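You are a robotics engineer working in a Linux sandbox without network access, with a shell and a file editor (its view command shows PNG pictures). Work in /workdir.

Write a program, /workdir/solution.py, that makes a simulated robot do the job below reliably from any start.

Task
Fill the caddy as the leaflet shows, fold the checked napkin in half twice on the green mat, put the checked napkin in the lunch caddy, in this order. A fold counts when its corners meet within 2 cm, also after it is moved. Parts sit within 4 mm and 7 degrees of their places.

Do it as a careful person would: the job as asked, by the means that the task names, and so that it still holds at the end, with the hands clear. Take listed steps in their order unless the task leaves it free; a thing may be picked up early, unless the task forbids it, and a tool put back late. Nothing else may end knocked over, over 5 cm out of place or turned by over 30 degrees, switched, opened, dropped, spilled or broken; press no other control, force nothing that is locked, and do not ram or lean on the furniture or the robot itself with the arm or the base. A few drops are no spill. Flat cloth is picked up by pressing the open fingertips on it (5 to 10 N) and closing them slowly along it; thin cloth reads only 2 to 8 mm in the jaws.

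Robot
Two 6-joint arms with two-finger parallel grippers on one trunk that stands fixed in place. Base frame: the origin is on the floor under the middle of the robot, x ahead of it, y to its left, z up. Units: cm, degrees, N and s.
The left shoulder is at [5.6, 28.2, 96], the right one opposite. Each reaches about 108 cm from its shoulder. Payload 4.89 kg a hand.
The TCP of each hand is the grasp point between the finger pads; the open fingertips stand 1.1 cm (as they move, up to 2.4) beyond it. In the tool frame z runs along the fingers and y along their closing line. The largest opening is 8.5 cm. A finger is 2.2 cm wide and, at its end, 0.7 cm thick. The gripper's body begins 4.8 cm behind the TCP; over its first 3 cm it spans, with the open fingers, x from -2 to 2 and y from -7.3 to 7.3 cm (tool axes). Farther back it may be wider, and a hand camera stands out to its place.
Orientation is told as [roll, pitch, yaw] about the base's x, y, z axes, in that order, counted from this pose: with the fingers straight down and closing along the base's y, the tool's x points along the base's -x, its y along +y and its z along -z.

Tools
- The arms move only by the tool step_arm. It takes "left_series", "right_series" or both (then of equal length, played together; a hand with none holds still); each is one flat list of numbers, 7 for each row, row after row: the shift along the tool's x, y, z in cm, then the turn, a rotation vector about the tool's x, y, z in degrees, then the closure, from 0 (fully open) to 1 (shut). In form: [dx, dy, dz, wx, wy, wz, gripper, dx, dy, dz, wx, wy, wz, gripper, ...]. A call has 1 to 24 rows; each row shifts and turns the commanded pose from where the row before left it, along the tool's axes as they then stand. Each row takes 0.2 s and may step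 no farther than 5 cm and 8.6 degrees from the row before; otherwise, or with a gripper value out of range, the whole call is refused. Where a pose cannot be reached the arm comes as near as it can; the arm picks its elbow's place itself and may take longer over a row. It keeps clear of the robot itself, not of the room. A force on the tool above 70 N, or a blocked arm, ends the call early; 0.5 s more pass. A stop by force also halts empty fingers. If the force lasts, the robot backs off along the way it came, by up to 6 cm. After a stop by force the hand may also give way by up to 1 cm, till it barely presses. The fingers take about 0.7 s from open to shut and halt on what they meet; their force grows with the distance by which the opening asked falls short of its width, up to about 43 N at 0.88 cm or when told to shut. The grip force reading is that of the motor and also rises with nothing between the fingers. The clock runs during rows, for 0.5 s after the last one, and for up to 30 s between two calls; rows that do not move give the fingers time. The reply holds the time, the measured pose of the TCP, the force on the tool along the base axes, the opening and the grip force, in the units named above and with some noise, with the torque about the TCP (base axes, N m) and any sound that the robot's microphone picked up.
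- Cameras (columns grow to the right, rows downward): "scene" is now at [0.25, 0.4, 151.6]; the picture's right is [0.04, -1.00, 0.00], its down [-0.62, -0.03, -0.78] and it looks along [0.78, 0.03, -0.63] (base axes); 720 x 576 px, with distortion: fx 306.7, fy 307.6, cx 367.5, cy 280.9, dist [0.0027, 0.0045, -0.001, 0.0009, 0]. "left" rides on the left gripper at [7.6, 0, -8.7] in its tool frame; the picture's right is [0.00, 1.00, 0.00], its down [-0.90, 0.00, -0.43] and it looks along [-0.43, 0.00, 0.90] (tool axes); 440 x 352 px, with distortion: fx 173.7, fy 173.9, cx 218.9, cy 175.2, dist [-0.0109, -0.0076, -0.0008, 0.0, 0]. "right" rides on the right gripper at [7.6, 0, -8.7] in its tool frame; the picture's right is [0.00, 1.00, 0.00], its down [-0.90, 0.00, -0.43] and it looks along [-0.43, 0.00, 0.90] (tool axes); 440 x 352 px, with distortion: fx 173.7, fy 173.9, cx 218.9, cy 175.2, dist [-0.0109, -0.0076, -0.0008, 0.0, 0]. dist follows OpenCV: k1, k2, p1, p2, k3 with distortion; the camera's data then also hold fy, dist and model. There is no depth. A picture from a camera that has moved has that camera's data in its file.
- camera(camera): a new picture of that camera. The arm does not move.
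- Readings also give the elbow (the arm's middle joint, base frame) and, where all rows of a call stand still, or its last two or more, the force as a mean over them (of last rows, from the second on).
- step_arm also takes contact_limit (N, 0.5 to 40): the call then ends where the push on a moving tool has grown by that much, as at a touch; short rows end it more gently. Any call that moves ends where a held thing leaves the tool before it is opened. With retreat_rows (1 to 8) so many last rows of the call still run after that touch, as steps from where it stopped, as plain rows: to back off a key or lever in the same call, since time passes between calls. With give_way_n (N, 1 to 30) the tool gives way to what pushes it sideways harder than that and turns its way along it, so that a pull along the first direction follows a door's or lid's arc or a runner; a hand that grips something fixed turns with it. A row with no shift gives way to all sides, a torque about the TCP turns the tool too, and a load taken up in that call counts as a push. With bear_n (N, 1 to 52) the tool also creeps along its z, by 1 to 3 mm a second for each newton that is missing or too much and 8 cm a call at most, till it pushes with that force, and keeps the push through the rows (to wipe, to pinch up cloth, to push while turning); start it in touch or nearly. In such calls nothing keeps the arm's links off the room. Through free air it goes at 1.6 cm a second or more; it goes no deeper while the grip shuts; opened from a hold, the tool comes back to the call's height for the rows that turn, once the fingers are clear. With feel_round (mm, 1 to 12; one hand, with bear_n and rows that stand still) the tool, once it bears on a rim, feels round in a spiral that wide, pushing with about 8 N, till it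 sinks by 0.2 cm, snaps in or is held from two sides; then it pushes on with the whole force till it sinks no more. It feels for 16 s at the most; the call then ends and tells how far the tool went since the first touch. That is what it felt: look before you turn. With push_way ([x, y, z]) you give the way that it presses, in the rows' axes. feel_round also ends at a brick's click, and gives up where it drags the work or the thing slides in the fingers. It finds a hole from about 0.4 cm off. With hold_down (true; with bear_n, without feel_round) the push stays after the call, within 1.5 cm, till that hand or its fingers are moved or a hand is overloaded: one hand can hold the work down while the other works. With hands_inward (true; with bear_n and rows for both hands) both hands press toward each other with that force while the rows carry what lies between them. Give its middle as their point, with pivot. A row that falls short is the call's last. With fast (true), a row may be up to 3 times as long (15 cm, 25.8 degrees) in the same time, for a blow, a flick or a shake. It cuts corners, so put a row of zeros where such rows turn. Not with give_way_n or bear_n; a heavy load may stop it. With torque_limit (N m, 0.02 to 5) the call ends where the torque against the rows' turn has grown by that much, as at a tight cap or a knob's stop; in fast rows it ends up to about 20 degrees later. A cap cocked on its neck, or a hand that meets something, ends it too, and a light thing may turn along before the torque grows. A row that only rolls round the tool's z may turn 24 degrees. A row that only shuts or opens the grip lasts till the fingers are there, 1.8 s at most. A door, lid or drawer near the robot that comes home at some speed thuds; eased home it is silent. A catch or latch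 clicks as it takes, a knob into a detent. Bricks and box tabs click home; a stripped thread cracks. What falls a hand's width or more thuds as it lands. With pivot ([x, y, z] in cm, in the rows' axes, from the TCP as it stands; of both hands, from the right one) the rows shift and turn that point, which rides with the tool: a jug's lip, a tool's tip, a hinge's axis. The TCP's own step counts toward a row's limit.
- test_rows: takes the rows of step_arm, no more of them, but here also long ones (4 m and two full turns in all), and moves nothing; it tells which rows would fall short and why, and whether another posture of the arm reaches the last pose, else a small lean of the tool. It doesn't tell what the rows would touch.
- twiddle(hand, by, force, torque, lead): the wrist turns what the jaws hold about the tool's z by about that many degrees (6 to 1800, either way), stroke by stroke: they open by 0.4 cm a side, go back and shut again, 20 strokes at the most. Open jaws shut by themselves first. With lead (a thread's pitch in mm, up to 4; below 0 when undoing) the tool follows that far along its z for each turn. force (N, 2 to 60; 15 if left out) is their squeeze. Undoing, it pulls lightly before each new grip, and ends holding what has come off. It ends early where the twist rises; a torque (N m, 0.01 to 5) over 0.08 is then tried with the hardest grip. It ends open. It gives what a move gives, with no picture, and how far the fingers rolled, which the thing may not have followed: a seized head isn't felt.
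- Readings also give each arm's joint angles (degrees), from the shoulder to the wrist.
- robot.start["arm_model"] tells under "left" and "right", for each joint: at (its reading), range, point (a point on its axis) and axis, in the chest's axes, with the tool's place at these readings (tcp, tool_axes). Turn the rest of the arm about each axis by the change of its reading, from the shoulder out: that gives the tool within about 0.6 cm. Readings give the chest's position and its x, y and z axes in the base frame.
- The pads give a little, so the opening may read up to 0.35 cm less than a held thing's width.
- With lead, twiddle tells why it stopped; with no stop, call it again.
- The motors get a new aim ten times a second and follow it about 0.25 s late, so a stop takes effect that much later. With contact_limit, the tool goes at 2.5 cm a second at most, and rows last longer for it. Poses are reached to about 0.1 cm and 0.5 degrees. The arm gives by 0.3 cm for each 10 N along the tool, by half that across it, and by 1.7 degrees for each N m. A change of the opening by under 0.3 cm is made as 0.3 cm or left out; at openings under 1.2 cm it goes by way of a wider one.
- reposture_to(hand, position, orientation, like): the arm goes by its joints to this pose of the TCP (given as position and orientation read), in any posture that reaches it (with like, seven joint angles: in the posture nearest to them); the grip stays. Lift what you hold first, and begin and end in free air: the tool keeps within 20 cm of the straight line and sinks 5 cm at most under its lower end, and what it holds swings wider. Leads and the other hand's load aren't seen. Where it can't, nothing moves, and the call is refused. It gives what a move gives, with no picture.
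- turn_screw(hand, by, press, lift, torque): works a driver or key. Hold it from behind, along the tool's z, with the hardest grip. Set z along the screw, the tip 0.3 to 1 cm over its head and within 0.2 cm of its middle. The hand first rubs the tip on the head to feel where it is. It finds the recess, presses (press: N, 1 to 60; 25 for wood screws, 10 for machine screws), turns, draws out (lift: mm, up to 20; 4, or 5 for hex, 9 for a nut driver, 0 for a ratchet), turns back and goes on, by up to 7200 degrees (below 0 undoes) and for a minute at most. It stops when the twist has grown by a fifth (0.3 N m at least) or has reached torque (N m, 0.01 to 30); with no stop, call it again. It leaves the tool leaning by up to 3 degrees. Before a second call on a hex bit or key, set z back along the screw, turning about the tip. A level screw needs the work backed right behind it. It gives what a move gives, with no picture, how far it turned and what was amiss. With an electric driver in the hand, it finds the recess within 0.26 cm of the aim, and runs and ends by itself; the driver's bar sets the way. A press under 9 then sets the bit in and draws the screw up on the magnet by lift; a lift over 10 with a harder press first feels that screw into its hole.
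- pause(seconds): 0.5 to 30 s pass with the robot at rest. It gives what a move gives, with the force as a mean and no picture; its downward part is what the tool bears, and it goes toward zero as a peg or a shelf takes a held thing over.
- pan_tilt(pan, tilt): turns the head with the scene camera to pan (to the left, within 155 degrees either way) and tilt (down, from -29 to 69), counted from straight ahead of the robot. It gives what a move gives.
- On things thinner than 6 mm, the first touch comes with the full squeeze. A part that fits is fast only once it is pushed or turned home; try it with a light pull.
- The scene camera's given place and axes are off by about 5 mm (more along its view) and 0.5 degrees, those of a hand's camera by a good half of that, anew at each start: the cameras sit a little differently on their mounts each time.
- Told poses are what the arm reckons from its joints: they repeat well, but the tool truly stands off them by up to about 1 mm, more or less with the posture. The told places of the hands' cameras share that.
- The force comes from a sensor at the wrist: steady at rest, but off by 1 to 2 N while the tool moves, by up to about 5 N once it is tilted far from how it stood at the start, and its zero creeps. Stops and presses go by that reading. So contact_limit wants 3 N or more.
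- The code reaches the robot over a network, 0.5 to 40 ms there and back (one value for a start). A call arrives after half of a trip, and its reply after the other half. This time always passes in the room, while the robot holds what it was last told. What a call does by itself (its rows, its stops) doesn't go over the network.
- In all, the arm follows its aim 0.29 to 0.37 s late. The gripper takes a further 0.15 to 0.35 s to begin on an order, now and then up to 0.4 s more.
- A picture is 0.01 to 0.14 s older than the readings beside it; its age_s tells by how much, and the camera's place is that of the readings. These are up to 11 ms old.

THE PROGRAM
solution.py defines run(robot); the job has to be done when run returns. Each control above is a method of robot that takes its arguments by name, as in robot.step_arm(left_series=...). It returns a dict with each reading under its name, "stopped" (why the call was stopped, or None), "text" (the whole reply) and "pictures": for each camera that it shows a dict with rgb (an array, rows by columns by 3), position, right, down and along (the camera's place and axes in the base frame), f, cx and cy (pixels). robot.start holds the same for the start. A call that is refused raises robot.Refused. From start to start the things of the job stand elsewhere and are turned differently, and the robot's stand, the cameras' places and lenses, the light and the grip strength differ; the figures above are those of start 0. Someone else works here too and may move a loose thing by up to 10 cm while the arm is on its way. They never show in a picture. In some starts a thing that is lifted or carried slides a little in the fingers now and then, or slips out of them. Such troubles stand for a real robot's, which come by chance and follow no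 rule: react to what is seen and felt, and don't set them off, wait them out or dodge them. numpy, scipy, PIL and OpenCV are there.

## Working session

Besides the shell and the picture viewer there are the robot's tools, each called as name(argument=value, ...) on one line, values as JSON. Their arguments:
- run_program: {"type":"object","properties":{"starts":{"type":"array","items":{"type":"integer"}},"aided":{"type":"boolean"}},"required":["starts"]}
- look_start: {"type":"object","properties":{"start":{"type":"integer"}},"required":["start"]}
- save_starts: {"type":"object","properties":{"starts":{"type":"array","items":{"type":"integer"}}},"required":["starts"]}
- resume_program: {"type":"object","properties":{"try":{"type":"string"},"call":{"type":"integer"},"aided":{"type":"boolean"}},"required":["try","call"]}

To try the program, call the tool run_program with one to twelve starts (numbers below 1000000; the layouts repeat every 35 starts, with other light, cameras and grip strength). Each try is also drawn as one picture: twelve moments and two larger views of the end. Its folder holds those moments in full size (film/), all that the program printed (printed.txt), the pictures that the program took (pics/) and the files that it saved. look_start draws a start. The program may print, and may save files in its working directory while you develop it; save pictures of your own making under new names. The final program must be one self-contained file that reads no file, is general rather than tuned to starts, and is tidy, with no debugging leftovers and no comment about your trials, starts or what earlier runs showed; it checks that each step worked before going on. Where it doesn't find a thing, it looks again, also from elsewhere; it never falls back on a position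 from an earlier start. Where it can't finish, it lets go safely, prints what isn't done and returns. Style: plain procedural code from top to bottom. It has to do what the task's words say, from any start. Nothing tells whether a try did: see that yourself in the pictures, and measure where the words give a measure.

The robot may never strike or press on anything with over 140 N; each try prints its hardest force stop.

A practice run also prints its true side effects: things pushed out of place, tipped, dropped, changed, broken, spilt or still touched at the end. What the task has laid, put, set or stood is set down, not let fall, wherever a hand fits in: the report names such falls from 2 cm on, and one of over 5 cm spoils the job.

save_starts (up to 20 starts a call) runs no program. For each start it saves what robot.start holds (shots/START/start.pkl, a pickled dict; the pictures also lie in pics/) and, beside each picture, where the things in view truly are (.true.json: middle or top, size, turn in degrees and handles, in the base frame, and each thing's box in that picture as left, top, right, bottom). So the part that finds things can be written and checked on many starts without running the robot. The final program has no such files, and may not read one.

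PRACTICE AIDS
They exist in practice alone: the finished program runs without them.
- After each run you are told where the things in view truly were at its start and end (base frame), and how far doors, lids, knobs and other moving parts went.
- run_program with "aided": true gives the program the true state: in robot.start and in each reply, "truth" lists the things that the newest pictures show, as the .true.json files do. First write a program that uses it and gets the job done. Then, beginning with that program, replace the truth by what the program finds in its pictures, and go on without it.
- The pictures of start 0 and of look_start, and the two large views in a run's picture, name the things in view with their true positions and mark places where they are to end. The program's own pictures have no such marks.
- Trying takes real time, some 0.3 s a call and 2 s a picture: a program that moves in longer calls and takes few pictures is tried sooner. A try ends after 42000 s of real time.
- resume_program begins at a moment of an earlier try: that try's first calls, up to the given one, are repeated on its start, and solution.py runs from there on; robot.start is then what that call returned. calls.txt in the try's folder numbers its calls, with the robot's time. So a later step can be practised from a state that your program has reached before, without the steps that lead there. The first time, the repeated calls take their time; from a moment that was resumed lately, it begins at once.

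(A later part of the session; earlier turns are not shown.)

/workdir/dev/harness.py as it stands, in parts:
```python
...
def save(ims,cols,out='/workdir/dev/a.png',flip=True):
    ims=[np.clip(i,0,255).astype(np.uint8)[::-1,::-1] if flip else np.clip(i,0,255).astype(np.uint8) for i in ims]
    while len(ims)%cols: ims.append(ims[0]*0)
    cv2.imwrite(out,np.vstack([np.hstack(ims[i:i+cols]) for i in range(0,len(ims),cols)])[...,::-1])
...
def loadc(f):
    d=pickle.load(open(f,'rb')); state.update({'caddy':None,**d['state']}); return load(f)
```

```bash
cd /workdir && sed -n 230,300p runs/046_start636/log.txt | cut -c1-190; cat src/c_vision.py
```

```text
185  343.7   suspect salt [ 85.8  -39.27  75.49] 0.14
187  348.0    true cup (75.30 -29.30 76.50) rel [ 11.67 -34.75 -11.99] tilt 180 yaw 95.00
189  350.0    true cup (75.30 -29.30 76.50) rel [ -3.49 -31.24 -11.42] tilt 180 yaw 95.00
192  353.5    true cup (75.30 -29.30 76.50) rel [ 12.5  -50.48 -11.5 ] tilt 180 yaw 95.00
192  353.5     both (([66.    7.19 77.02] [-0.01  0.01 -1.  ] 0.58 0.66 -0.88) ([65.97  7.23 77.23] [ 0. -0.  1.] 0.73 0.72 0.92))
192  353.5     both (([65.13  8.09 77.79] [ 0.33 -0.39  0.86] 0.49 0.30 0.56) ([64.94  8.27 77.76] [-0.3   0.36 -0.88] 0.40 0.20 -0.86))
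192  353.5     both (([65.53  7.85 77.25] [ 0.16 -0.21  0.96] 0.47 0.46 0.27) ([65.63  7.78 77.22] [-0.09  0.19 -0.98] 0.40 0.44 -0.29))
192  353.5     both (([67.26  5.61 76.94] [-0.46  0.56  0.69] 0.40 0.21 -0.18) ([67.73  5.4  77.1 ] [ 0.48 -0.46 -0.74] 0.36 0.09 -0.00))
192  353.5     both (([66.75  6.25 77.69] [-0.32  0.41  0.85] 0.47 0.23 0.90) ([66.91  6.08 78.08] [ 0.3  -0.32 -0.9 ] 0.35 0.34 -0.86))
192  353.5     both (([66.95  6.35 77.77] [-0.41  0.35  0.84] 0.49 0.16 0.92) ([66.97  6.29 78.03] [ 0.42 -0.26 -0.87] 0.34 0.34 -0.91))
192  353.5 CLOSE salt [66.7   8.13 73.93] -> [65.97  7.23 77.28] [0. 0. 1.] 0.71
192  353.5 LOOSE ((oil [ 81.58 -23.85] 1.00) (matches [ 71.27 -33.07] 1.00) (dill [79.41 16.21] 1.00) (pepper [84.47  7.72] 1.00) (cup [ 74.84 -29.22] 1.00) (salt [65.97  7.23] 1.00))
192  353.5 PLAN cup ([ 74.84 -29.22  73.93] (20 45 45))
194  361.8    true cup (75.30 -29.30 76.50) rel [  0.64  -0.05 -12.68] tilt 180 yaw 95.00
194  361.8 there cup [ 0.18 -0.23  0.  ] 0.50 0.86
196  367.0    true matches (71.30 -33.10 77.80) rel [-3.76 -3.69 -1.01] tilt 0 yaw -74.00
196  367.0    true cup (75.30 -29.30 76.50) rel [ 0.24  0.11 -2.31] tilt 180 yaw 95.00
196  367.0 there cup [-0.5 -0.5  0. ] 0.00 0.00
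197  367.0 RETRY cup
200  373.6    true cup (75.30 -29.30 76.50) rel [  1.01 -21.38 -25.35] tilt 180 yaw 95.00
200  373.6 track [80.4  -8.07  0.09] 0.98
202  376.1    true cup (75.30 -29.30 76.50) rel [  2.87  -1.11 -19.44] tilt 180 yaw 95.00
204  379.3    true cup (75.30 -29.30 76.50) rel [  3.   -39.3  -19.41] tilt 180 yaw 95.00
204  379.3   cand oil [ 81.59 -23.84  73.93] 0.77 TAKEN
204  379.3   cand matches [ 71.27 -33.06  73.93] 0.76 TAKEN
204  379.3   cand dill [79.42 16.21 73.93] 0.69 TAKEN
204  379.3   cand cup [ 75.14 -29.01  73.93] 0.45 TAKEN
204  379.3   cand pepper [84.45  7.72 73.93] 0.44 TAKEN
204  379.3   cand salt [66.76  8.14 73.93] 0.14 
204  379.3   suspect salt [66.6   7.53 75.49] 0.71
206  383.7    true cup (75.30 -29.30 76.50) rel [ 11.62 -34.76 -12.02] tilt 180 yaw 95.00
208  385.7    true cup (75.30 -29.30 76.50) rel [ -3.45 -31.27 -11.3 ] tilt 180 yaw 95.00
211  389.2    true cup (75.30 -29.30 76.50) rel [ 12.45 -50.49 -11.4 ] tilt 180 yaw 95.00
211  389.2     both (([65.99  7.2  76.99] [-0.01  0.02 -1.  ] 0.56 0.65 -0.87) ([65.98  7.23 77.18] [ 0. -0.  1.] 0.75 0.70 0.91))
211  389.2     both (([65.11  8.09 77.74] [ 0.34 -0.39  0.85] 0.52 0.29 0.58) ([65.05  8.25 77.48] [-0.35  0.39 -0.85] 0.42 0.28 -0.84))
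211  389.2     both (([67.59  5.62 77.22] [-0.43  0.51  0.74] 0.47 0.20 0.02) ([67.64  5.42 77.02] [ 0.42 -0.5  -0.76] 0.37 0.13 0.00))
211  389.2     both (([66.57  6.25 77.81] [-0.29  0.44  0.85] 0.48 0.24 0.80) ([66.89  6.13 78.06] [ 0.3  -0.3  -0.91] 0.36 0.33 -0.78))
211  389.2     both (([65.67  7.63 77.35] [ 0.11 -0.16  0.98] 0.50 0.48 0.28) ([65.54  7.79 77.26] [-0.14  0.2  -0.97] 0.44 0.37 -0.25))
211  389.2     both (([66.46  6.6  77.56] [-0.26  0.28  0.93] 0.48 0.39 0.76) ([66.7   6.68 77.32] [ 0.3  -0.22 -0.93] 0.34 0.41 -0.88))
211  389.2 CLOSE salt [66.76  8.14 73.93] -> [65.94  7.25 77.28] [0. 0. 1.] 0.63
211  389.2 LOOSE ((oil [ 81.59 -23.84] 1.00) (matches [ 71.27 -33.06] 1.00) (dill [79.42 16.21] 1.00) (cup [ 75.14 -29.01] 1.00) (pepper [84.45  7.72] 1.00) (salt [65.94  7.25] 1.00))
211  389.2 PLAN cup ([ 75.14 -29.01  73.93] (20 75 45))
214  398.5    true cup (75.30 -29.30 76.50) rel [  0.27  -0.27 -12.84] tilt 180 yaw 95.00
214  398.5 there cup [-0.21 -0.65  0.  ] 0.55 1.00
216  403.8    true matches (71.30 -33.10 77.80) rel [-3.56 -3.41 -1.04] tilt 0 yaw -74.00
216  403.8    true cup (75.30 -29.30 76.50) rel [ 0.44  0.39 -2.34] tilt 180 yaw 95.00
216  403.8 there cup [0.07 0.06 0.  ] 0.62 1.00
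217  405.9 grip 5.40 21.10
217  405.9 carry cup height 10.20 bend [ 74.41 -16.08  59.92]
220  412.1    true cup (94.60 -7.70 86.60) rel [ 0.32  0.4  -2.38] tilt 180 yaw 65.00
220  412.1 held cup [-0.02  0.1   0.02  0.04  0.03] 0.63 steady 0.59
220  412.1 track [80.41 -8.14  0.22] 0.99
223  418.2 lowered cup short 0.88 (-0.80 0.20 2.90) 5.40
225  419.7    true cup (94.80 -7.80 83.10) rel [ 0.4   0.43 -2.35] tilt 180 yaw 65.00
225  419.7 held cup [ 0.05 -0.03  0.    0.42 -0.01] 0.65 steady 0.61
225  419.7 track [80.4  -8.15  0.2 ] 0.96
227  423.7 lowered cup short 0.92 (-1.00 -0.10 2.20) 5.40
229  425.1    true cup (94.80 -7.80 83.10) rel [ 0.35  0.42 -2.34] tilt 180 yaw 65.00
229  425.1 held cup [-0.02  0.05  0.    0.29 -0.02] 0.66 steady 0.62
229  425.1 track [80.4  -8.12  0.19] 0.94
232  430.0 lowered cup short 0.90 (-1.70 -0.30 1.70) 5.40
234  431.5    true cup (94.80 -7.80 83.10) rel [ 0.32  0.37 -2.34] tilt 180 yaw 65.00
234  431.5 held cup [-0.04 -0.05  0.    0.07 -0.1 ] 0.69 steady 0.65
234  431.5 track [80.4  -8.15  0.18] 0.95
237  436.2 lowered cup short 0.86 (-1.20 0.30 2.70) 5.40
239  437.7    true cup (94.80 -7.70 83.10) rel [ 0.31  0.42 -2.38] tilt 180 yaw 65.00
239  437.7 held cup [-0.46  0.   -0.07 -0.97 -0.19] 0.67 steady 0.59
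239  437.7 track [80.4  -8.14  0.2 ] 0.96
241  441.9 lowered cup short 0.38 (-0.90 0.00 1.40) 5.40
245  447.4    true cup (94.60 -8.00 82.10) rel [ 0.25  0.13 -8.82] tilt 180 yaw 65.00
247  450.2    true cup (94.60 -8.00 82.10) rel [ 0.14  0.15 -8.85] tilt 180 yaw 65.00


# ---------------------------------------------------------------- pictures

def eye_of(pic, mount=None):
    """The camera's true place and axes: the told ones, with the right camera's mount error taken out."""
    if mount is None:
        mount = state['mount'] if pic['name'] == 'right' else np.zeros(6)
    axes = np.array([pic['right'], pic['down'], pic['along']]).T
    return pic['position'] + axes @ mount[:3], axes @ turned(mount[3:], 1)


def project(pic, points, mount=None):
    """Pixels (column, row) of points; those behind the camera land outside the picture."""
    eye, axes = eye_of(pic, mount)
    seen = (np.asarray(points, float) - eye) @ axes
    x, y = np.moveaxis(np.clip(seen[..., :2] / np.maximum(seen[..., 2:], 1e-3), -1.8, 1.8), -1, 0)
    k1, k2, p1, p2, k3 = pic['dist']
    r = np.minimum(x * x + y * y, 3.0)
    grow = 1 + k1 * r + k2 * r ** 2 + k3 * r ** 3
    return np.stack([pic['cx'] + pic['f'] * (x * grow + 2 * p1 * x * y + p2 * (r + 2 * x * x)),
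                     pic['cy'] + pic['fy'] * (y * grow + p1 * (r + 2 * y * y) + 2 * p2 * x * y)], -1)


def pick(image, pixels):
    """The image's values at the nearest pixels, its border's for those outside."""
    return image[np.clip(np.rint(pixels[..., 1]), 0, image.shape[0] - 1).astype(int),
                 np.clip(np.rint(pixels[..., 0]), 0, image.shape[1] - 1).astype(int)]


def cover(mask, pixels, value=0):
    return cv2.fillConvexPoly(mask, cv2.convexHull(pixels.astype(np.int32)), value)


def colour_shares(pixels, ground, palette):
    """For each colour of a palette, how surely each pixel has it; the ground's colour sets the white balance."""
    logs = np.log((pixels + 6) / (ground + 6))
    spread = np.array([0.08, 0.1, 0.3], np.float32)
    shade = np.stack([logs[..., 0] - logs[..., 1], logs[..., 2] - logs[..., 1], logs.mean(-1)], -1) / spread
    misses = np.full((len(palette), *pixels.shape[:-1]), np.inf, np.float32)
    for miss, line in zip(misses, palette.values()):
        line = np.array(line, np.float32) / spread
        for first, step in zip(line, np.diff(line, axis=0)):
            along = np.clip((shade - first) @ step / (step @ step), 0, 1)
            np.minimum(miss, np.linalg.norm(shade - first - along[..., None] * step, axis=-1), out=miss)
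    weights = np.exp(-2.5 * (misses - np.min(misses, axis=0)))
    return dict(zip(palette, weights / weights.sum(0)))


def colours_in(pic):
    """For each colour, how surely each pixel of a picture has it."""
    rgb = cv2.GaussianBlur(pic['rgb'], (0, 0), 0.6)
    red, green, blue = np.moveaxis(rgb, -1, 0)
    greenish = (green > 1.03 * red) & (green > 1.1 * blue) & (green > 50)
    if greenish.mean() > 0.01:
        state['mat colour'] = np.median(rgb[greenish], axis=0)
    colours = colour_shares(rgb, state['mat colour'], COLOURS)
    if state['caddy'] is not None and state['seated'] < len(LEAFLET):
        tray = cover(0 * pic['free'], project(pic, on_caddy([(x, y, RIM) for x, y in TRAY])), 1) * pic['free'] > 0
        if tray.sum() > 2000:
            for name, share in colour_shares(rgb[tray], np.median(rgb[tray], axis=0), TRAY_COLOURS).items():
                colours[name][tray] = share
    return colours


def take(robot, hand='right'):
    """A new picture from a hand's camera, with its colours and a mask of the pixels that the hand leaves free."""
    pic = dict(robot.camera(camera=hand)['pictures'][hand], name=hand)
    pic['rgb'] = pic['rgb'].astype(np.float32)
    pic['free'] = np.pad(np.ones(np.subtract(pic['rgb'].shape[:2], 6), np.uint8), 3)
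    position, axes = measured(hand)
    balls = hand_balls(reading(hand, 'grip_width'))[:-5]
    centres = position + balls[:, :3] @ axes.T
    depths = (centres - pic['position']) @ pic['along']
    for pixel, radius in zip(project(pic, centres), balls[:, 3] * pic['f'] / depths):
        cv2.circle(pic['free'], tuple(int(v) for v in pixel), int(1.25 * radius + (4 if radius > 13 else 1)), 0, -1)
    pic['colours'] = colours_in(pic)
    return pic


def ring(foot, axis, height, radius, angles, toward=(1, 0.01, 0.01)):
    """Points round an axis; angles (radians) count from the side that faces the direction toward."""
    front = toward - axis * np.sum(toward * axis, axis=-1, keepdims=True)
    front = (front / np.linalg.norm(front, axis=-1, keepdims=True))[..., None, :]
    angles = np.asarray(angles, float)[:, None]
    side = np.cross(axis, front)
    return (foot + axis * height)[..., None, :] + radius * (np.cos(angles) * front + np.sin(angles) * side)


def free_of(pic, bodies):
    """The picture's mask of free pixels without those that these parts (kind, foot, axis) cover."""
    free = pic['free'].copy()
    for kind, foot, axis in bodies:
        part = PARTS[kind]
        ends = [ring(foot, axis, height, part['radius'] + 0.2, np.arange(12) * np.pi / 6)
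                for height in (0, part['height'])]
        cover(free, project(pic, np.concatenate(ends)))
    return free


def edge_strengths(pic, pixels, normals, reach):
    """How sharply the colour changes along each normal, in quarter pixels out to reach on both sides."""
    offsets = np.arange(-reach - 2, reach + 2.1, 0.25)
    spots = (pixels[:, None] + normals[:, None] * offsets[:, None]).astype(np.float32)
    values = cv2.remap(pic['rgb'], spots[..., 0], spots[..., 1], cv2.INTER_CUBIC)
    return np.linalg.norm(gaussian_filter1d(values, 2.5, axis=1, order=1), axis=2)[:, 8:-8]


def edge_pixels(pic, free, shape, values):
    """Where a shape's edges should show: pixels, normals and whether each is in free view."""
    pixels, ahead = shape(values, pic)
    along = (ahead - pixels) / np.maximum(np.linalg.norm(ahead - pixels, axis=1, keepdims=True), 1e-9)
    return pixels, along[:, ::-1] * [1, -1], pick(free, pixels) > 0


def search_edges(views, shape, values, spans, count=13):
    """The values, within spans of the given ones, that lay a shape's edges best on those in the views."""
    trials = np.array(list(itertools.product(*[np.unique(np.linspace(-span, span, count)) for span in spans])))
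    score = np.zeros(len(trials))
    for pic, free in views:
        pixels, normals, seen = edge_pixels(pic, free, shape, values)
        slopes = [((shape(values + nudge, pic)[0] - pixels) * normals).sum(1) / 0.01
                  for nudge in 0.01 * np.eye(len(values))]
        offsets = (trials @ slopes)[:, seen]
        if seen.any():
            reach = int(min(np.abs(offsets).max(), 40)) + 1
            strength = edge_strengths(pic, pixels[seen], normals[seen], reach)
            strength = cv2.GaussianBlur(strength / (strength + 2.5), (13, 1), 2)
            columns = np.clip(np.rint(4 * (offsets + reach)), 0, 8 * reach).astype(int)
            score += strength[np.arange(seen.sum()), columns].sum(1)
    return values + trials[score.argmax()]


def fit_edges(views, shape, values, spreads, reaches=(2.5, 1.5, 1.5)):
    """Fit a shape's values to the edges in views (picture, mask); also gives the share of its edges found."""
    start = values = np.array(values, float)
    for reach in reaches:
        targets, expected = [], 0
        for pic, free in views:
            pixels, normals, seen = edge_pixels(pic, free, shape, values)
            strength = edge_strengths(pic, pixels, normals, reach)
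            best = np.clip(strength.argmax(1), 1, strength.shape[1] - 2)
            before, peak, after = (strength[np.arange(len(best)), best + k] for k in (-1, 0, 1))
            fine = np.clip(0.5 * (before - after) / np.minimum(before - 2 * peak + after, -1e-6), -1, 1)
            found = seen & (peak >= before) & (peak >= after) & (peak > 1.0)
            targets.append((pic, pixels + normals * ((best + fine) / 4 - reach)[:, None], normals, found))
            expected += seen.sum()

        def misses(trial):
            return np.concatenate([((shape(trial, pic)[0] - spots) * normals).sum(1)[found]
                                   for pic, spots, normals, found in targets] + [0.3 * (trial - start) / spreads])

        fit = least_squares(misses, values, loss='cauchy', f_scale=0.4, max_nfev=12)
        values = fit.x
    return values, np.sum(np.abs(fit.fun[:-len(values)]) < 0.7) / max(expected, 20)


def table_grid(low, high, pitch, height=0.0):
    """Points on a level grid between two corners, so high over the mat."""
    x, y = np.meshgrid(np.arange(low[0], high[0], pitch), np.arange(low[1], high[1], pitch), indexing='ij')
    return np.stack([x, y, np.full(x.shape, state['table'] + height)], -1)


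# ---------------------------------------------------------------- the caddy

def on_caddy(points, pose=None):
    """Base frame places of points given in the caddy's frame; a pose is x, y, turn and the mat's height."""
    x, y, turn, table = (*state['caddy'], state['table']) if pose is None else pose
    return np.asarray(points, float) @ turned(UP, turn).T + [x, y, table]


def in_caddy(points):
    return (points - on_caddy([0, 0, 0])) @ turned(UP, state['caddy'][2])


def caddy_edges():
    """Points on the caddy's top edges, and points a little farther along those edges."""
    length, width = CADDY_HALF
    lines = [((length, -width, BLOCK_TOP), (length, width, BLOCK_TOP)),
< truncated lines 251-321 >
...e foot stands so high is sunk in the block, or in the cup under it."""
    return BLOCK_TOP - FLOOR if level == FLOOR else 0.9


def seated_bodies():
    return [(kind, seat_of(hole, level), UP) for kind, hole, level in LEAFLET[:state['seated']]]


def known_bodies(but=None):
    """The seated parts and the loose ones, but for the loose one with this index."""
    return seated_bodies() + [body for index, body in enumerate(state['loose']) if index != but]


def middle_of(kind, foot, axis):
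    return foot + axis * PARTS[kind]['height'] / 2


def part_outline(pic, kind, foot, axis, sunk=0.0):
    """Points on the edges of a part, sunk so deep in a hole, and a little farther along; hidden ones out of sight."""
    part, toward = PARTS[kind], eye_of(pic)[0] - foot
    front = unit(toward - axis * (toward @ axis))
    flank = np.arccos(min(part['radius'] / (toward @ front), 0.9))
    spots = [(height, radius, side * angle, 0, 0.01, *whence) for height, radius, first, last, whence in part['rings']
             for angle in np.radians(np.linspace(first, last, 6)) for side in (-1, 1)]
    spots += [(height, radius, side * flank, 0.01, 0, *ALWAYS) for low, high, radius in part['sides']
              for height in np.arange(low, high, 0.5) for side in (-1, 1)]
    height, radius, angle, rise, turn, low, high = np.array([spot for spot in spots if spot[0] >= sunk]).T[..., None]
    height, angle = np.array([height, height + rise]), np.array([angle, angle + turn])
    points = foot + height * axis + radius * (np.cos(angle) * front + np.sin(angle) * np.cross(axis, front))
    return np.where((low < toward @ axis) & (toward @ axis <= high), points, foot + 1000 * np.array(pic['right']))


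def colour_score(views, kind, feet, axis):
    """How well the colours in the views agree with a part of this kind at each of the feet, up to 1."""
    part = PARTS[kind]
    total, weight = 0.0, 0.0
    for pic, free in views:
        toward = eye_of(pic)[0] - feet
        slant = np.linalg.norm(np.cross(toward, axis), axis=-1) - part['radius']
        trust = np.clip(2.5 * slant / np.linalg.norm(toward, axis=-1), 0, 1) * 20 / np.linalg.norm(toward, axis=-1)
        height, radius, body = part['patches'][1]
        probes = [(*patch, (-0.7, 0, 0.7), 1 / 12) for patch in part['patches']]
        probes += [(height, radius + 0.7, body, (-1.6, 1.6), -0.2), (-0.9, radius, body, (-0.4, 0.4), -0.1)]
        for height, radius, colour, angles, worth in probes:
            pixels = project(pic, ring(feet, axis, height, radius, angles, toward))
            seen = pick(free, pixels) * trust[..., None]
            total = total + worth * (seen * pick(pic['colours'][colour], pixels)).sum(-1)
            weight = weight + max(worth, 0) * seen.sum(-1)
    return total / np.maximum(weight, 0.4)


def fit_standing(views, kind, foot, span=0.8, sunk=0.0):
    """Refine where an upright part stands; also gives the share of its edges found."""
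    def shape(values, pic):
        return project(pic, part_outline(pic, kind, np.array([*values, foot[2]]), UP, sunk))

    values, share = fit_edges(views, shape, search_edges(views, shape, foot[:2], (span, span)), [1, 1])
    return np.array([*values, foot[2]]), share


def fit_held(pic, kind, foot, axis):
    """The foot and axis of a held part by the picture: it may have slid or swung between the pads."""
    position, axes = measured('right')
    across = np.array([axes[:, 1], np.cross(axis, axes[:, 1])])

    def pose(values):
        """The part slid along its axis, shifted sideways and ahead, swung and rolled by these five values."""
        swing = turned(values[3:] @ across, 1)
        return position + values[1:3] @ across + swing @ (foot + values[0] * axis - position), swing @ axis

    def shape(values, pic):
        return project(pic, part_outline(pic, kind, *pose(values)))

    views = [(pic, pic['free'])]
    start = search_edges(views, shape, np.zeros(5), (0.15, 0.25, 0, 0, 0))
    steady, steady_share = fit_edges(views, shape, start, [0.1, 0.15, 0.01, 0.1, 0.1])
    starts = [search_edges(views, shape, np.array([slide, steady[1], 0, swing, 0]), (0.45, 0.15, 0, 6, 0))
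              for slide in (0.2, -0.6, -1.4, -2.2, -3.0) for swing in (-11, 0, 11)]
    fits = [fit_edges(views, shape, start, [0.3, 0.15, 0.05, 3, 3]) for start in [steady] + starts]
    values, share = max(fits + [(steady, steady_share + 0.04)],
                        key=lambda fit: fit[1] - np.abs(fit[0]) @ [0.02, 0, 0.35, 0.003, 0.003])
    log('held', kind, values, share, 'steady', steady_share)  #DBG
    return pose(values) if share > 0.5 else (foot, axis)


def resting_height(points):
    """How high over the mat a thing at these places rests: on the mat, in the tray or on the block."""
    local = in_caddy(points)
    within = (np.abs(local[..., :2]) < CADDY_HALF).all(-1)
    return within * np.where(local[..., 0] > BLOCK_FRONT, BLOCK_TOP, FLOOR)


def views_of(pics, foot, bodies):
    """The pictures with masks of what the hand, the caddy's walls and these other parts leave in view of a part."""
    (length, width), views = CADDY_HALF, []
    for pic in pics:
        free = free_of(pic, [body for body in bodies if 1.0 < np.linalg.norm(body[1][:2] - foot[:2]) and
                             np.linalg.norm(body[1] - pic['position']) < np.linalg.norm(foot - pic['position'])])
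        eye, place = in_caddy(pic['position']), in_caddy(foot)
        for across, wall in ((0, [(-length, 0.8 - length), (-width, width)]),
                             (1, [(-length, BLOCK_FRONT), (-width, 0.8 - width)]),
                             (1, [(-length, BLOCK_FRONT), (width - 0.8, width)])):
            if (eye[across] > np.mean(wall[across])) != (place[across] > np.mean(wall[across])):
                cover(free, project(pic, on_caddy(list(itertools.product(*wall, (0, RIM + 0.15))))))
        views.append((pic, free))
    return views


def lacking(bodies):
    """The kind of each part that is neither seated nor among these bodies."""
    wanted, kinds = ([entry[0] for entry in entries] for entries in (LEAFLET[state['seated']:], bodies))
    return [kind for index, kind in enumerate(wanted) if wanted[:index].count(kind) >= kinds.count(kind)]


def gap_between(body, other):
    """Roughly how far apart two parts are; below zero if they would overlap."""
    cores, radii = [], [PARTS[some[0]]['radius'] for some in (body, other)]
    for (kind, foot, axis), radius in zip((body, other), radii):
        cores.append(foot + axis * np.linspace(radius, PARTS[kind]['height'] - radius, 5)[:, None])
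    return np.linalg.norm(cores[0][:, None] - cores[1], axis=2).min() - sum(radii)


def crowded(body, others):
    return any(gap_between(body, other) < -0.6 for other in others)


def search_grid(pics, pitch):
    """The places where a loose part may be, at the height on which it would rest; and which of them are on the mat."""
    grid = table_grid(state['caddy'][:2] - [23, 40], state['caddy'][:2] + [28, 50], pitch)
    green = np.max([pick(pic['colours']['mat'] * pic['free'], project(pic, grid)) for pic in pics], axis=0)
    green = cv2.blur(green, (7, 7))
    on_mat = cover(np.zeros(green.shape, np.uint8), np.argwhere(green >= 0.8 * green.max())[:, ::-1], 1)
    return grid + UP * resting_height(grid)[..., None], on_mat


def standing_candidates(pics, kind):
    """The likeliest places for unknown upright parts of a kind: how well each fits, and its kind, foot and axis."""
    (grid, on_mat), known = search_grid(pics, 0.5), known_bodies()
    score = on_mat * colour_score([(pic, pic['free']) for pic in pics], kind, grid, UP)
    for _, foot, _ in known:
        score[np.linalg.norm(grid[..., :2] - foot[:2], axis=-1) < 3] = 0
    candidates = []
    while len(candidates) < lacking(state['loose']).count(kind) + 3 and score.max() > 0.15:
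        rough = grid.reshape(-1, 3)[score.argmax()]
        views = views_of(pics, rough, known)
        foot, share = fit_standing(views, kind, rough)
        candidates.append((share * colour_score(views, kind, foot, UP), (kind, foot, UP)))
        score[np.linalg.norm(grid - rough, axis=-1) < 2.5] = 0
    return candidates


def find_standing(pics):
    """Add to the loose parts those that plainly stand upright in the pictures; gives the doubtful ones."""
    doubtful = []
    candidates = [candidate for kind in set(lacking(state['loose'])) for candidate in standing_candidates(pics, kind)]
    for worth, body in sorted(candidates, key=lambda candidate: -candidate[0]):
        if worth > 0.12 and body[0] in lacking(state['loose']) and not crowded(body, known_bodies()):
            log('  cand', *body[:2], worth, 'TAKEN' * bool(worth > 0.38))  #DBG
            (state['loose'] if worth > 0.38 else doubtful).append(body)
    return doubtful


# ---------------------------------------------------------------- parts that have fallen

def suspects(views, earlier, kind):
    """Places, the likeliest first, that show a part's colour in these views and did not in the earlier ones."""
    _, radius, colour = PARTS[kind]['patches'][0]
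    grid, on_mat = search_grid([pic for pic, _ in views], 0.4)
    grid = grid + UP * radius
    shares = [sum(pick(pic['colours'][colour] * free, project(pic, grid)) for pic, free in some) /
              np.maximum(sum(pick(free, project(pic, grid)) for pic, free in some), 1.5) for some in (views, earlier)]
    score = cv2.GaussianBlur((shares[0] - shares[1]) * (0.25 + 0.75 * on_mat), (0, 0), 2.5)
    places = []
    while len(places) < 3 and score.max() > 0.12:
        places.append(grid.reshape(-1, 3)[score.argmax()])
        log('  suspect', kind, places[-1], score.max())  #DBG
        score[np.linalg.norm(grid - places[-1], axis=-1) < 4.5] = 0
    return places


def edge_directions(pic):
    """For each pixel, how much the edges around it face each way: the three numbers of a structure tensor."""
    across, down = (cv2.Sobel(pic['rgb'], cv2.CV_32F, *order) / 8 for order in ((1, 0), (0, 1)))
    tensor = np.stack([(across * across).sum(2), (across * down).sum(2), (down * down).sum(2)], -1)
    return cv2.GaussianBlur(tensor / (tensor[..., :1] + tensor[..., 2:] + 60), (0, 0), 1.5)


def edge_score(views, directions, kind, feet, axis):
    """How well the edges in the views agree with a part at each of the feet, which lie near each other."""
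    total, weight = 0.0, 0.0
    for (pic, free), tensor in zip(views, directions):
        outline = part_outline(pic, kind, feet.mean(0), axis)
        x, y = np.diff(project(pic, outline), axis=0)[0].T
        facing = np.stack([y * y - x * x / 2, -3 * x * y, x * x - y * y / 2], -1) / (x * x + y * y + 1e-12)[:, None]
        pixels = project(pic, outline[0] + (feet - feet.mean(0))[:, None])
        total = total + (pick(free, pixels) * (pick(tensor, pixels) * facing).sum(-1)).sum(-1)
        weight = weight + pick(free, pixels).sum(-1)
    return total / np.maximum(weight, 60)


def seam_shows(views, kind, foot, axis):
    """From -1 to 1: how much more sharply a part's colour changes where its cap begins than at its other end."""
    part, sharpness = PARTS[kind], np.full(2, 1e-4)
    if 'seam' not in part:
        return 0.0
    heights = part['seam'] + np.linspace(-0.7, 0.7, 29)
    for pic, free in views:
        toward = eye_of(pic)[0] - middle_of(kind, foot, axis)
        pixels = project(pic, [[ring(foot, axis, height, part['radius'], np.linspace(-0.7, 0.7, 15), toward)
                                for height in end] for end in (heights, part['height'] - heights)]).astype(np.float32)
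        if pick(free, pixels).all():
            profiles = [cv2.remap(pic['rgb'], *end.transpose(2, 0, 1), cv2.INTER_CUBIC).mean(1) for end in pixels]
            bends = gaussian_filter1d(np.log(np.maximum(profiles, 0) + 6), 2, axis=1, order=2)[:, 5:-5]
            sharpness += np.linalg.norm(bends, axis=2).max(1) * np.linalg.norm(np.cross(unit(toward), axis)) ** 2
    return (sharpness[0] - sharpness[1]) / sharpness.sum()


def fit_fallen(views, kind, middle, axis):
    """Refine the foot and axis of a part that lies or leans; also gives the share of its edges found."""
    across = unit(np.cross(axis, [0.001, 0, 1]))

    def pose(values):
        leaned = unit(axis + values[3] * across + values[4] * np.cross(across, axis))
        return middle + values[:3] - leaned * PARTS[kind]['height'] / 2, leaned

    def shape(values, pic):
        return project(pic, part_outline(pic, kind, *pose(values)))

    start = search_edges(views, shape, np.zeros(5), (0.45, 0.45, 0.3, 0.15, 0.15), 7)
    values, share = fit_edges(views, shape, start, [1, 1, 0.5, 0.3, 0.3])
    return (*pose(values), share)


def rough_poses(views, kind, place):
    """For each of many axes, upright first: how well a part near a place agrees with the views, its foot, the axis."""
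    part, poses = PARTS[kind], []
    directions = [edge_directions(pic) for pic, _ in views]
    grid = table_grid(place - part['height'] / 2, place + part['height'] / 2, 0.4).reshape(-1, 3)
    grid = np.vstack([grid + UP * (resting_height(grid)[:, None] + raised) for raised in (0, 0.6, -0.6, 1.5, 3)])
    for tilt in (0, 22, 45, 68, 90, 112, 180):
        for yaw in np.linspace(0, 360, max(round(24 * np.sin(np.radians(tilt))), 1), endpoint=False):
            axis = turned(UP, yaw) @ turned([0, 1, 0], tilt) @ UP
            rise = part['radius'] * np.hypot(*axis[:2]) + part['height'] / 2 * abs(axis[2])
            feet = grid + UP * rise - axis * part['height'] / 2
            colour = colour_score(views, kind, feet, axis)
            likely = np.argsort(-colour)[:400]
            score = np.maximum(colour[likely] + 0.4, 0) * edge_score(views, directions, kind, feet[likely], axis)
            poses.append((score.max(), feet[likely[score.argmax()]], axis))
    return poses


def fit_anyhow(views, kind, place):
    """How well, at best, a part that stands, leans or lies near a place fits the views; and its kind, foot and axis."""
    (_, foot, _), *fallen = rough_poses(views, kind, place)
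    foot, share = fit_standing(views, kind, np.array([*foot[:2], state['table'] + resting_height(foot)]))
    fits = [(foot, UP, share + 0.1)]
    for _, foot, axis in sorted(fallen, key=lambda pose: -pose[0])[:6]:
        both = [fit_fallen(views, kind, middle_of(kind, foot, axis), way) for way in (axis, -axis)]
        log('    both', [(middle_of(kind, *fit[:2]), fit[1], fit[2], colour_score(views, kind, *fit[:2]), seam_shows(views, kind, *fit[:2])) for fit in both])  #DBG
        fit = max(both, key=lambda fit: fit[2] + 0.3 * seam_shows(views, kind, *fit[:2]))
        if fit[1][2] < 0.98:
            fits.append(fit)
    return max([(share * np.sqrt(max(colour_score(views, kind, foot, axis), 0)), (kind, foot, axis))
                for foot, axis, share in fits if not crowded((kind, foot, axis), known_bodies())],
               key=lambda fit: fit[0], default=(0, None))
```

```bash
cd /workdir && grep -n "sits" runs/046_start636/log.txt; cat runs/04[0-9]_*/log.txt runs/03[5-9]_*/log.txt 2>/dev/null | grep "cand cup" | grep TAKEN | awk '{print $(NF-1)}' | sort -n | awk '{a[NR]=$1} END{print NR, a[1],a[5],a[10],a[15],a[20],a[30],a[50],a[int(NR/2)],a[NR]}'; cat runs/04[0-9]_*/log.txt | grep "sits cup" | awk '{print $(NF-2)}' | sort -n | head -12 | xargs; cat dev/harness.py; cat dev/xd.py dev/hooks.py; cat dev/xr.py; ls dev
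```

```text
36: 40   69.0 sits cup [0.05 0.03 0.  ] 0.85 (0.95 1.00)
74: 77  142.9 sits cup [0.06 0.02 0.  ] 0.86 (0.99 1.00)
152:135  250.0 sits cup [ 0.01 -0.01  0.  ] 0.91 (0.86 1.00)
301:247  450.2 sits cup [0.11 0.02 0.  ] 0.57 (1.00 1.00)
317:263  478.6 sits oil [-0.11  0.01  0.  ] 0.72 (1.00 1.00)
333:279  509.0 sits salt [ 0.06 -0.    0.  ] 0.79 (0.98 0.27)
349:295  538.1 sits pepper [0.02 0.03 0.  ] 0.64 (0.98 0.19)
365:311  568.7 sits dill [0.09 0.07 0.  ] 0.64 (0.97 0.26)
381:327  599.1 sits matches [0.05 0.06 0.  ] 0.72 (1.00 1.00)
346 0.39 0.40 0.43 0.44 0.48 0.51 0.55 0.67 0.92
0.57 0.73 0.73 0.74 0.74 0.75 0.76 0.76 0.77 0.77 0.77 0.77
"""Load the sources with a fake robot that replays saved pictures."""
import pickle,glob,numpy as np,sys,time,cv2
np.set_printoptions(precision=2,suppress=True,linewidth=170)
VERB=[False]
def log(*a):
    if VERB[0]: print(*a)
for f in sorted(glob.glob('/workdir/src/[a-z]_*.py')): exec(compile(open(f).read(),f,'exec'))
class Fake:
    def __init__(s,d): s.d=d
    def camera(s,camera): return {'pictures':{camera:s.d['pic']}}
def load(f,cam='right'):
    d=pickle.load(open(f,'rb')); state['reply']=d['r']; p=take(Fake(d),d.get('cam',cam))
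    tr=d.get('truth'); p['truth']=(tr['things'] if isinstance(tr,dict) else tr) or []; p['r']=d['r']; p['d']=d
    return p
def reset(): state.update(mount=np.zeros(6),table=74.0,caddy=None); state['mat colour']=np.array([120,140,100.],np.float32)
KIND={'enamel cup':'cup','oil bottle':'oil','salt shaker':'salt','pepper shaker':'pepper','dill shaker':'dill','match safe':'matches'}
PAL={'mat':(60,140,60),'blue':(0,0,255),'black':(0,0,0),'green':(0,255,0),'grey':(200,200,200),'yellow':(255,255,0),'orange':(255,128,0),'red':(255,0,0),'wood':(160,120,70)}
def labels(p): return sum(p['colours'][k][...,None]*np.array(PAL[k]) for k in PAL)
def save(ims,cols,out='/workdir/dev/a.png',flip=True):
    ims=[np.clip(i,0,255).astype(np.uint8)[::-1,::-1] if flip else np.clip(i,0,255).astype(np.uint8) for i in ims]
    while len(ims)%cols: ims.append(ims[0]*0)
    cv2.imwrite(out,np.vstack([np.hstack(ims[i:i+cols]) for i in range(0,len(ims),cols)])[...,::-1])
def report_loose(): log('LOOSE',[(k,f[:2].round(2)) for k,f,a in state['loose']])
def truth_parts(p): return [(KIND[t['name']],np.array(t['centre'])-UP*PARTS[KIND[t['name']]]['height']/2) for t in p['truth'] if t['name'] in KIND and 'centre' in t]
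def loadc(f):
    d=pickle.load(open(f,'rb')); state.update({'caddy':None,**d['state']}); return load(f)


def peek(robot, cam='scene'):
    robot.camera(camera=cam)
def note(robot, tag):
    tips = [(measured(h)[0] + measured(h)[1][:, 2] * tip_depth(max(reading(h, 'grip_width'), 0))).round(1) for h in HANDS]
    log(tag, 'w', [reading(h, 'grip_width') for h in HANDS], tips); peek(robot)


# ---- development hooks
import pickle as _pickle, time as _time
np.set_printoptions(precision=2, suppress=True, linewidth=200)
_KIND = {'enamel cup': 'cup', 'oil bottle': 'oil', 'salt shaker': 'salt', 'pepper shaker': 'pepper', 'dill shaker': 'dill', 'match safe': 'matches'}
_dev = {'calls': 0, 'truth': [], 'file': None}
def _fmt(a):
    if isinstance(a, (float, np.floating)): return f'{a:.2f}'
    if isinstance(a, (tuple, list)): return '(' + ' '.join(_fmt(b) for b in a) + ')'
    return str(a)
def log(*a):
    with open('log.txt', 'a') as f: f.write(f"{_dev['calls']:3d} {state['reply'].get('time_s', 0):6.1f} " + ' '.join(_fmt(b) for b in a) + '\n')
def report_loose():
    log('LOOSE', [(k, f[:2], a[2]) for k, f, a in state['loose']])
class _Proxy:
    def __init__(s, robot): s.r = robot; s.start = robot.start; s.Refused = robot.Refused
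    def __getattr__(s, name):
        def call(**k):
            _dev['calls'] += 1
            r = getattr(s.r, name)(**k)
            if name == 'camera':
                tr = r.get('truth'); tr = (tr['things'] if isinstance(tr, dict) else tr) or []
                _dev['truth'] = tr
                _pickle.dump({'pic': r['pictures'][k['camera']], 'cam': k['camera'], 'truth': tr, 'state': {a: b for a, b in state.items() if a not in ('reply', 'first views')},
                              'r': {a: b for a, b in state['reply'].items() if a not in ('pictures', 'truth')}}, open(f"c{_dev['calls']:03d}.pkl", 'wb'))
                for t in tr:
                    if t['name'] in _KIND and 'centre' in t and k['camera'] == 'right':
                        p, A = measured('right'); d = np.array(t['centre']) - p
                        if np.linalg.norm(d) < 5.5 or t['tilt'] > 2: log('   true', _KIND[t['name']], t['centre'], 'rel', d, 'tilt', t['tilt'], 'yaw', t['yaw'])
                    if t['name'] == 'checked napkin' and state['seated'] == 9:
                        c = np.array(t['own_corners']); dd = lambda i, j: float(np.linalg.norm(c[i] - c[j]))
                        log('   true napkin', t['own_corners'], 'top', t['top_z'], 'open', t['lies_open'], 'pairs', dd(0, 3), dd(1, 2), 'all', max(dd(i, j) for i in range(4) for j in range(4)))
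            else:
                heard = [l for l in r.get('text', '').split('\n') if 'thud' in l or 'click' in l or 'sound' in l]
                if heard: log('HEARD', heard)
            return r
        return call
_run = run
def run(robot):
    t = _time.time()
    try: _run(_Proxy(robot))
    finally: log('END real', _time.time() - t)


def resume_state(robot, f):
    import pickle
    d = pickle.load(open(f, 'rb'))['state']
    state.update(d); state['reply'] = robot.start; state['first views'] = []
    state['width'] = {h: WIDE if reading(h, 'grip_width') > 8 else max(reading(h, 'grip_width'), 0) for h in HANDS}
a.png
b.png
base.py
c.png
colstat.py
crop.py
ed.py
ev.sh
final_027.py
final_036.py
fitdims.py
harness.py
held.pkl
hooks.py
kin.py
last.py
lib.py
mk.sh
moments
mont.py
nlog.py
o1.txt
o2.txt
ortho.py
p1_motion.py
prof.py
rl.sh
src_old1
src_old2
src_old3
src_old4
src_old5
src_old6
src_old7
stage.py
stage2.py
summ.py
t.py
t1.py
t10.py
t11.py
t12.py
t13.py
t14.py
t15.py
t16.py
t17.py
t18.py
t19.py
t2.py
t20.py
t21.py
t22.py
t23.py
t24.py
t25.py
t26.py
t27.py
t28.py
t29.py
t3.py
t30.py
t31.py
t32.py
t33.py
t34.py
t35.py
t36.py
t37.py
t38.py
t4.py
t40.py
t41.py
t42.py
t43.py
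t44.py
t45.py
t46.py
t47.py
t48.py
t49.py
t5.py
t51.py
t52.py
t53.py
t54.py
t55.py
t56.py
t57.py
t58.py
t59.py
t6.py
t7.py
t8.py
t9.py
tray_shades.pkl
v1.png
v2.png
x0.py
x1.py
x2.py
x3.py
x4.py
x5.py
x6.py
x_cloth.py
x_fill.py
x_pinch.py
x_run.py
xc.py
xd.py
xn.py
xp.py
xr.py
xr1.py
xt.py
xt1.py
xt2.py
xt3.py
zoom.py
```

```bash
cd /workdir && cat src/b_motion.py; sed -n 168,250p src/c_vision.py
```

```text
# ---------------------------------------------------------------- moving the arms

def unit(vector):
    return np.asarray(vector, float) / np.linalg.norm(vector)


def turned(axis, angle):
    return Rotation.from_rotvec(np.asarray(axis, float) * angle, degrees=True).as_matrix()


def bearing(vector):
    return float(np.degrees(np.arctan2(vector[1], vector[0])))


def hand_axes(tilt=0.0, heading=0.0):
    """Tool axes with the fingers leaning by tilt toward heading and closing across that heading."""
    return Rotation.from_euler('yz', [-tilt, heading], degrees=True).as_matrix() @ FINGERS_DOWN


def reading(hand, name):
    return state['reply'][f'{hand}_{name}']


def measured(hand):
    axes = Rotation.from_euler('xyz', reading(hand, 'orientation'), degrees=True).as_matrix() @ FINGERS_DOWN
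    return np.array(reading(hand, 'position'), float), axes


def tip_depth(width):
    """How far the fingertips stand beyond the grasp point at this opening."""
    return np.sqrt(5.75 ** 2 - (width / 2 - 0.57) ** 2) - 3.3


def forearm_end(hand, position, axes):
    """Where a pose puts the end of the forearm, seen from the upper arm's root; and the normal of the arm's plane."""
    wrist = position - 24.2 * axes[:, 2] - ARM_BASE[hand]
    offset = 13.4 if hand == 'right' else -13.4
    swing = np.arctan2(wrist[1], wrist[0]) - np.arcsin(offset / max(np.hypot(*wrist[:2]), 14))
    normal = np.array([-np.sin(swing), np.cos(swing), 0])
    return wrist - offset * normal - 10 * unit(np.cross(axes[:, 2], normal)), normal


def spare_reach(hand, position, axes):
    """The length of arm that a pose leaves unused."""
    return 81.7 - np.linalg.norm(forearm_end(hand, position, axes)[0])


def comfortable(position, axes, rise):
    """Whether the right hand can take a pose and rise from it, its wrist well bent and clear of the things below."""
    end, normal = forearm_end('right', position, axes)
    return (min(spare_reach('right', position + way, axes) for way in (0, rise)) > 0.8
            and abs(axes[:, 2] @ normal) < 0.75 and ARM_BASE['right'][2] + end[2] > state['table'] + 14)


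def within_reach(hand, position, axes):
    """The pose, drawn back toward the arm's base as far as is needed to reach it."""
    position = np.array(position, float)
    inward = unit((ARM_BASE[hand] - position) * [1, 1, 0])
    while spare_reach(hand, position, axes) < 1.0:
        position = position + 0.5 * inward
    return position, axes


def viewing_pose(hand, spot, distance, way=(-0.17, 0)):
    """The most upright pose within reach from which a hand's camera sees a spot on the mat, that way off the tool."""
    for tilt in range(0, 46, 3):
        axes = hand_axes(tilt, bearing(spot - ARM_BASE[hand][:2]))
        position, ray = [*spot, state['table']] - axes @ [7.6, 0, -8.7], axes @ unit([*way, 1])
        position = position - ray * max(distance, (position[2] - state['table'] - 14) / ray[2])
        if spare_reach(hand, position, axes) > 1.5:
            break
    return position, axes


@functools.cache
def hand_balls(width):
    """Balls (x, y, z, radius in the tool frame) that cover the gripper and, last, its wrist and camera."""
    h, tip = width / 2, tip_depth(width)
    half = [(x, h + r, tip - back, r) for x in (-0.8, 0, 0.8)
            for back, r in ((0.3, 0.37), (1.0, 0.42), (1.8, 0.5), (2.6, 0.58), (3.4, 0.68))]
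    half += [(x, h + 0.8, tip - 4.5, 0.7) for x in (-1.3, 0, 1.3)]
    half += [(x, h + 1.7, tip - 4.4, 0.7) for x in (-0.6, 0.6)]
    half += [(x, y, z, 0.75) for x in (-0.6, 0.6) for y, z in np.linspace((h + 2.5, tip - 5.1), (6.2, -7.8), 5)]
    half += [(x, y, z, 0.7) for x in (-1.3, 1.3) for y, z in np.linspace((h + 0.8, tip - 4.5), (1.3, -7.7), 5)]
    body = [(0, 0, -7, 2.2), (0, 0, -10, 4.1), (0, 0, -14, 4.2), (0, 0, -19, 4.6), (8.2, 0, -10, 2.4), (5, 0, -11, 1.3)]
    return np.array(half + [(x, -y, z, r) for x, y, z, r in half] + body)


def underside(axes, width):
    """How far the hand reaches below its grasp point."""
    balls = hand_balls(width)
    return (balls[:, 3] - balls[:, :3] @ axes[2]).max()


def clearance(position, axes, width, posts):
    """The least gap between the hand and upright cylinders (x, y, radius, top)."""
    balls = hand_balls(width)
    centres = position + balls[:, :3] @ axes.T
    posts = np.array(posts, float).reshape(-1, 4)
    beside = np.linalg.norm(centres[:, None, :2] - posts[:, :2], axis=2) - posts[:, 2]
    above = centres[:, None, 2] - posts[:, 3]
    gap = np.hypot(np.maximum(beside, 0), np.maximum(above, 0)) + np.minimum(np.maximum(beside, above), 0)
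    return (gap - balls[:, 3:]).min(initial=99.0)


def play(robot, ways, **options):
    """Run ways (hand: list of position, axes, opening) together; returns why they were stopped, or None."""
    last = {hand: measured(hand) for hand in ways}
    for first in range(0, len(next(iter(ways.values()))), 24):
        series = {}
        for hand, way in ways.items():
            rows = []
            for position, axes, width in way[first:first + 24]:
                here, here_axes = last[hand]
                rows += [*here_axes.T @ (position - here),
                         *Rotation.from_matrix(here_axes.T @ axes).as_rotvec(degrees=True), 1 - width / WIDE]
                last[hand], state['width'][hand] = (position, axes), width
            series[f'{hand}_series'] = [float(number) for number in rows]
        state['reply'] = robot.step_arm(**series, **options)
        stop = state['reply']['stopped']
        if stop and 'as much as was asked' not in stop: log('STOP', stop)  #DBG
        if stop and ('passed its limit' in stop or 'blocked' in stop):
            raise GiveUp('an arm has run into something')
        for hand in ways:  #DBG
            if not stop and 'bear_n' not in options and np.linalg.norm(measured(hand)[0] - last[hand][0]) > 0.5: log('STRAYED', hand, measured(hand)[0] - last[hand][0], [l for l in state['reply']['text'].split('\n') if ': [' not in l and len(l) > 40])  #DBG
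        if stop or any(np.linalg.norm(measured(hand)[0] - last[hand][0]) > 3 for hand in ways):
            return stop or 'a row fell short'
    return None


def move(robot, routes, step=3.5, width=None, rest=1, **options):
    """Take each hand through its poses (hand: list of position, axes), all hands reaching theirs together."""
    ways = {hand: [] for hand in routes}
    last = {hand: measured(hand) for hand in routes}
    for poses in zip(*routes.values()):
        changes = {hand: (np.asarray(position, float) - last[hand][0],
                          Rotation.from_matrix(last[hand][1].T @ axes).as_rotvec(degrees=True))
                   for hand, (position, axes) in zip(routes, poses)}
        rows = max(max(np.linalg.norm(offset) / step, np.linalg.norm(turn) / 7.5) for offset, turn in changes.values())
        for hand, (offset, turn) in changes.items():
            position, axes = last[hand]
            opening = state['width'][hand] if width is None else width
            ways[hand] += [(position + offset * share, axes @ turned(turn, share), opening)
                           for share in np.linspace(0, 1, int(rows) + 2)[1:]]
            last[hand] = ways[hand][-1][:2]
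    return play(robot, {hand: way + way[-1:] * rest for hand, way in ways.items()}, **options)


def shift(robot, hands, offset, **options):
    """Move the hands by an offset without turning them."""
    return move(robot, {hand: [(measured(hand)[0] + offset, measured(hand)[1])] for hand in hands}, **options)


def set_jaws(robot, hands, widths, **options):
    return play(robot, {hand: [(*measured(hand), width) for width in widths] for hand in hands}, **options)


def travel(robot, hand, position, axes, width=None, height=15.0):
    """Go to a pose with an empty hand, at a height over the mat that clears everything on it."""
    here, here_axes = measured(hand)
    position, axes = within_reach(hand, position, axes)
    height += state['table']
    if here[2] < height - 1:
        move(robot, {hand: [within_reach(hand, [*here[:2], height], here_axes)]}, step=3.0, rest=0)
    route = [within_reach(hand, [*position[:2], height], axes)] if position[2] < height - 1 else []
    move(robot, {hand: route + [(position, axes)]}, step=4.0, width=width, rest=2)
    if np.linalg.norm(measured(hand)[0] - position) > 0.5:
        move(robot, {hand: [(position, axes)]})
    x, y, turn, table = (*state['caddy'], state['table']) if pose is None else pose
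    return np.asarray(points, float) @ turned(UP, turn).T + [x, y, table]


def in_caddy(points):
    return (points - on_caddy([0, 0, 0])) @ turned(UP, state['caddy'][2])


def caddy_edges():
    """Points on the caddy's top edges, and points a little farther along those edges."""
    length, width = CADDY_HALF
    lines = [((length, -width, BLOCK_TOP), (length, width, BLOCK_TOP)),
             ((BLOCK_FRONT, -width + 1, BLOCK_TOP), (BLOCK_FRONT, width - 1, BLOCK_TOP))]
    lines += [((BLOCK_FRONT, y, BLOCK_TOP), (length, y, BLOCK_TOP)) for y in (-width, width)]
    both = []
    for ahead in (0, 0.003):
        shares = np.linspace(0.05, 0.95, 16)[:, None] + ahead
        points = [np.add(first, shares * np.subtract(second, first)) for first, second in lines]
        points += [ring(np.array([x, y, 0]), UP, BLOCK_TOP, radius, np.arange(28) * np.pi / 14 + ahead)
                   for x, y, radius in HOLES.values()]
        both.append(np.concatenate(points))
    return np.array(both)


CADDY_EDGES = caddy_edges()


def caddy_shape(values, pic):
    return project(pic, on_caddy(CADDY_EDGES, (*values, state['table'])))


def spot_caddy(pic):
    """A rough pose of the caddy: a wooden rectangle of its size with the mat all round it."""
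    grid = table_grid((45, -65), (125, 65), 0.5, BLOCK_TOP)
    pixels = project(pic, grid)
    colours = {name: pick(share * pic['free'], pixels) for name, share in pic['colours'].items()}
    wooden = colours['wood'] + colours['orange'] + 0.5 * (colours['grey'] + colours['yellow']) - colours['mat']
    offsets = np.stack(np.meshgrid(*[np.arange(-25, 25.1, 0.5)] * 2, indexing='ij'), -1)
    best = (0.0, None)
    for turn in range(-30, 31, 3):
        beyond = (np.abs(offsets @ turned(UP, turn)[:2, :2]) - CADDY_HALF).max(-1)
        inside, outside = (beyond < 0) & (beyond > -4), (beyond > 0) & (beyond < 4)
        score = cv2.filter2D(wooden.astype(np.float32), -1, inside / inside.sum() - outside / outside.sum(),
                             borderType=cv2.BORDER_CONSTANT)
        if score.max() > best[0]:
            best = (score.max(), np.array([*grid.reshape(-1, 3)[score.argmax(), :2], turn]))
    log('spot_caddy', best)  #DBG
    return best[1] if best[0] > 0.7 else None


def calibrate(pics):
    """From several views of the caddy, learn the right camera's mount error and the mat's height."""
    def shape(values, pic):
        return project(pic, on_caddy(CADDY_EDGES, values[:4]), values[4:])

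    start = [*state['caddy'], state['table'], *state['mount']]
    values, share = fit_edges([(pic, pic['free']) for pic in pics], shape, start,
                              [2, 2, 5, 2, 0.3, 0.3, 0.3, 0.4, 0.4, 0.4], reaches=(6, 4, 3, 2, 1.5, 1.5))
    log('calibrate', values, share)  #DBG
    if share > 0.6:
        state.update(caddy=values[:3], table=values[3], mount=values[4:])
    return share > 0.6


def track_caddy(pic, bodies, spans=(0.6, 0.6, 1.5)):
    """Bring the caddy's pose up to date from one picture; False if it isn't near where it was."""
    views = [(pic, free_of(pic, bodies))]
    start = search_edges(views, caddy_shape, state['caddy'], spans)
    values, share = fit_edges(views, caddy_shape, start, [0.3, 0.3, 0.5])
    log('track', values, share)  #DBG
    if share > 0.5:
        state['caddy'] = values
    return share > 0.5


# ---------------------------------------------------------------- the parts

def seat_of(hole, level):
    return on_caddy([*HOLES[hole][:2], level])


def depth_of(level):
    """How deep a part whose foot stands so high is sunk in the block, or in the cup under it."""
```

```bash
cd /workdir && cat > dev/t60.py <<'E'
exec(open('/workdir/dev/harness.py').read())
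R='/workdir/runs/046_start636/'
ims=[]
for n in (88,90,101,103,28,26,216,220,245,247):
    p=loadc(R+'c%03d.pkl'%n); ims.append(p['rgb'])
save(ims,4)
E
python dev/t60.py
```

```text
(no output)
```

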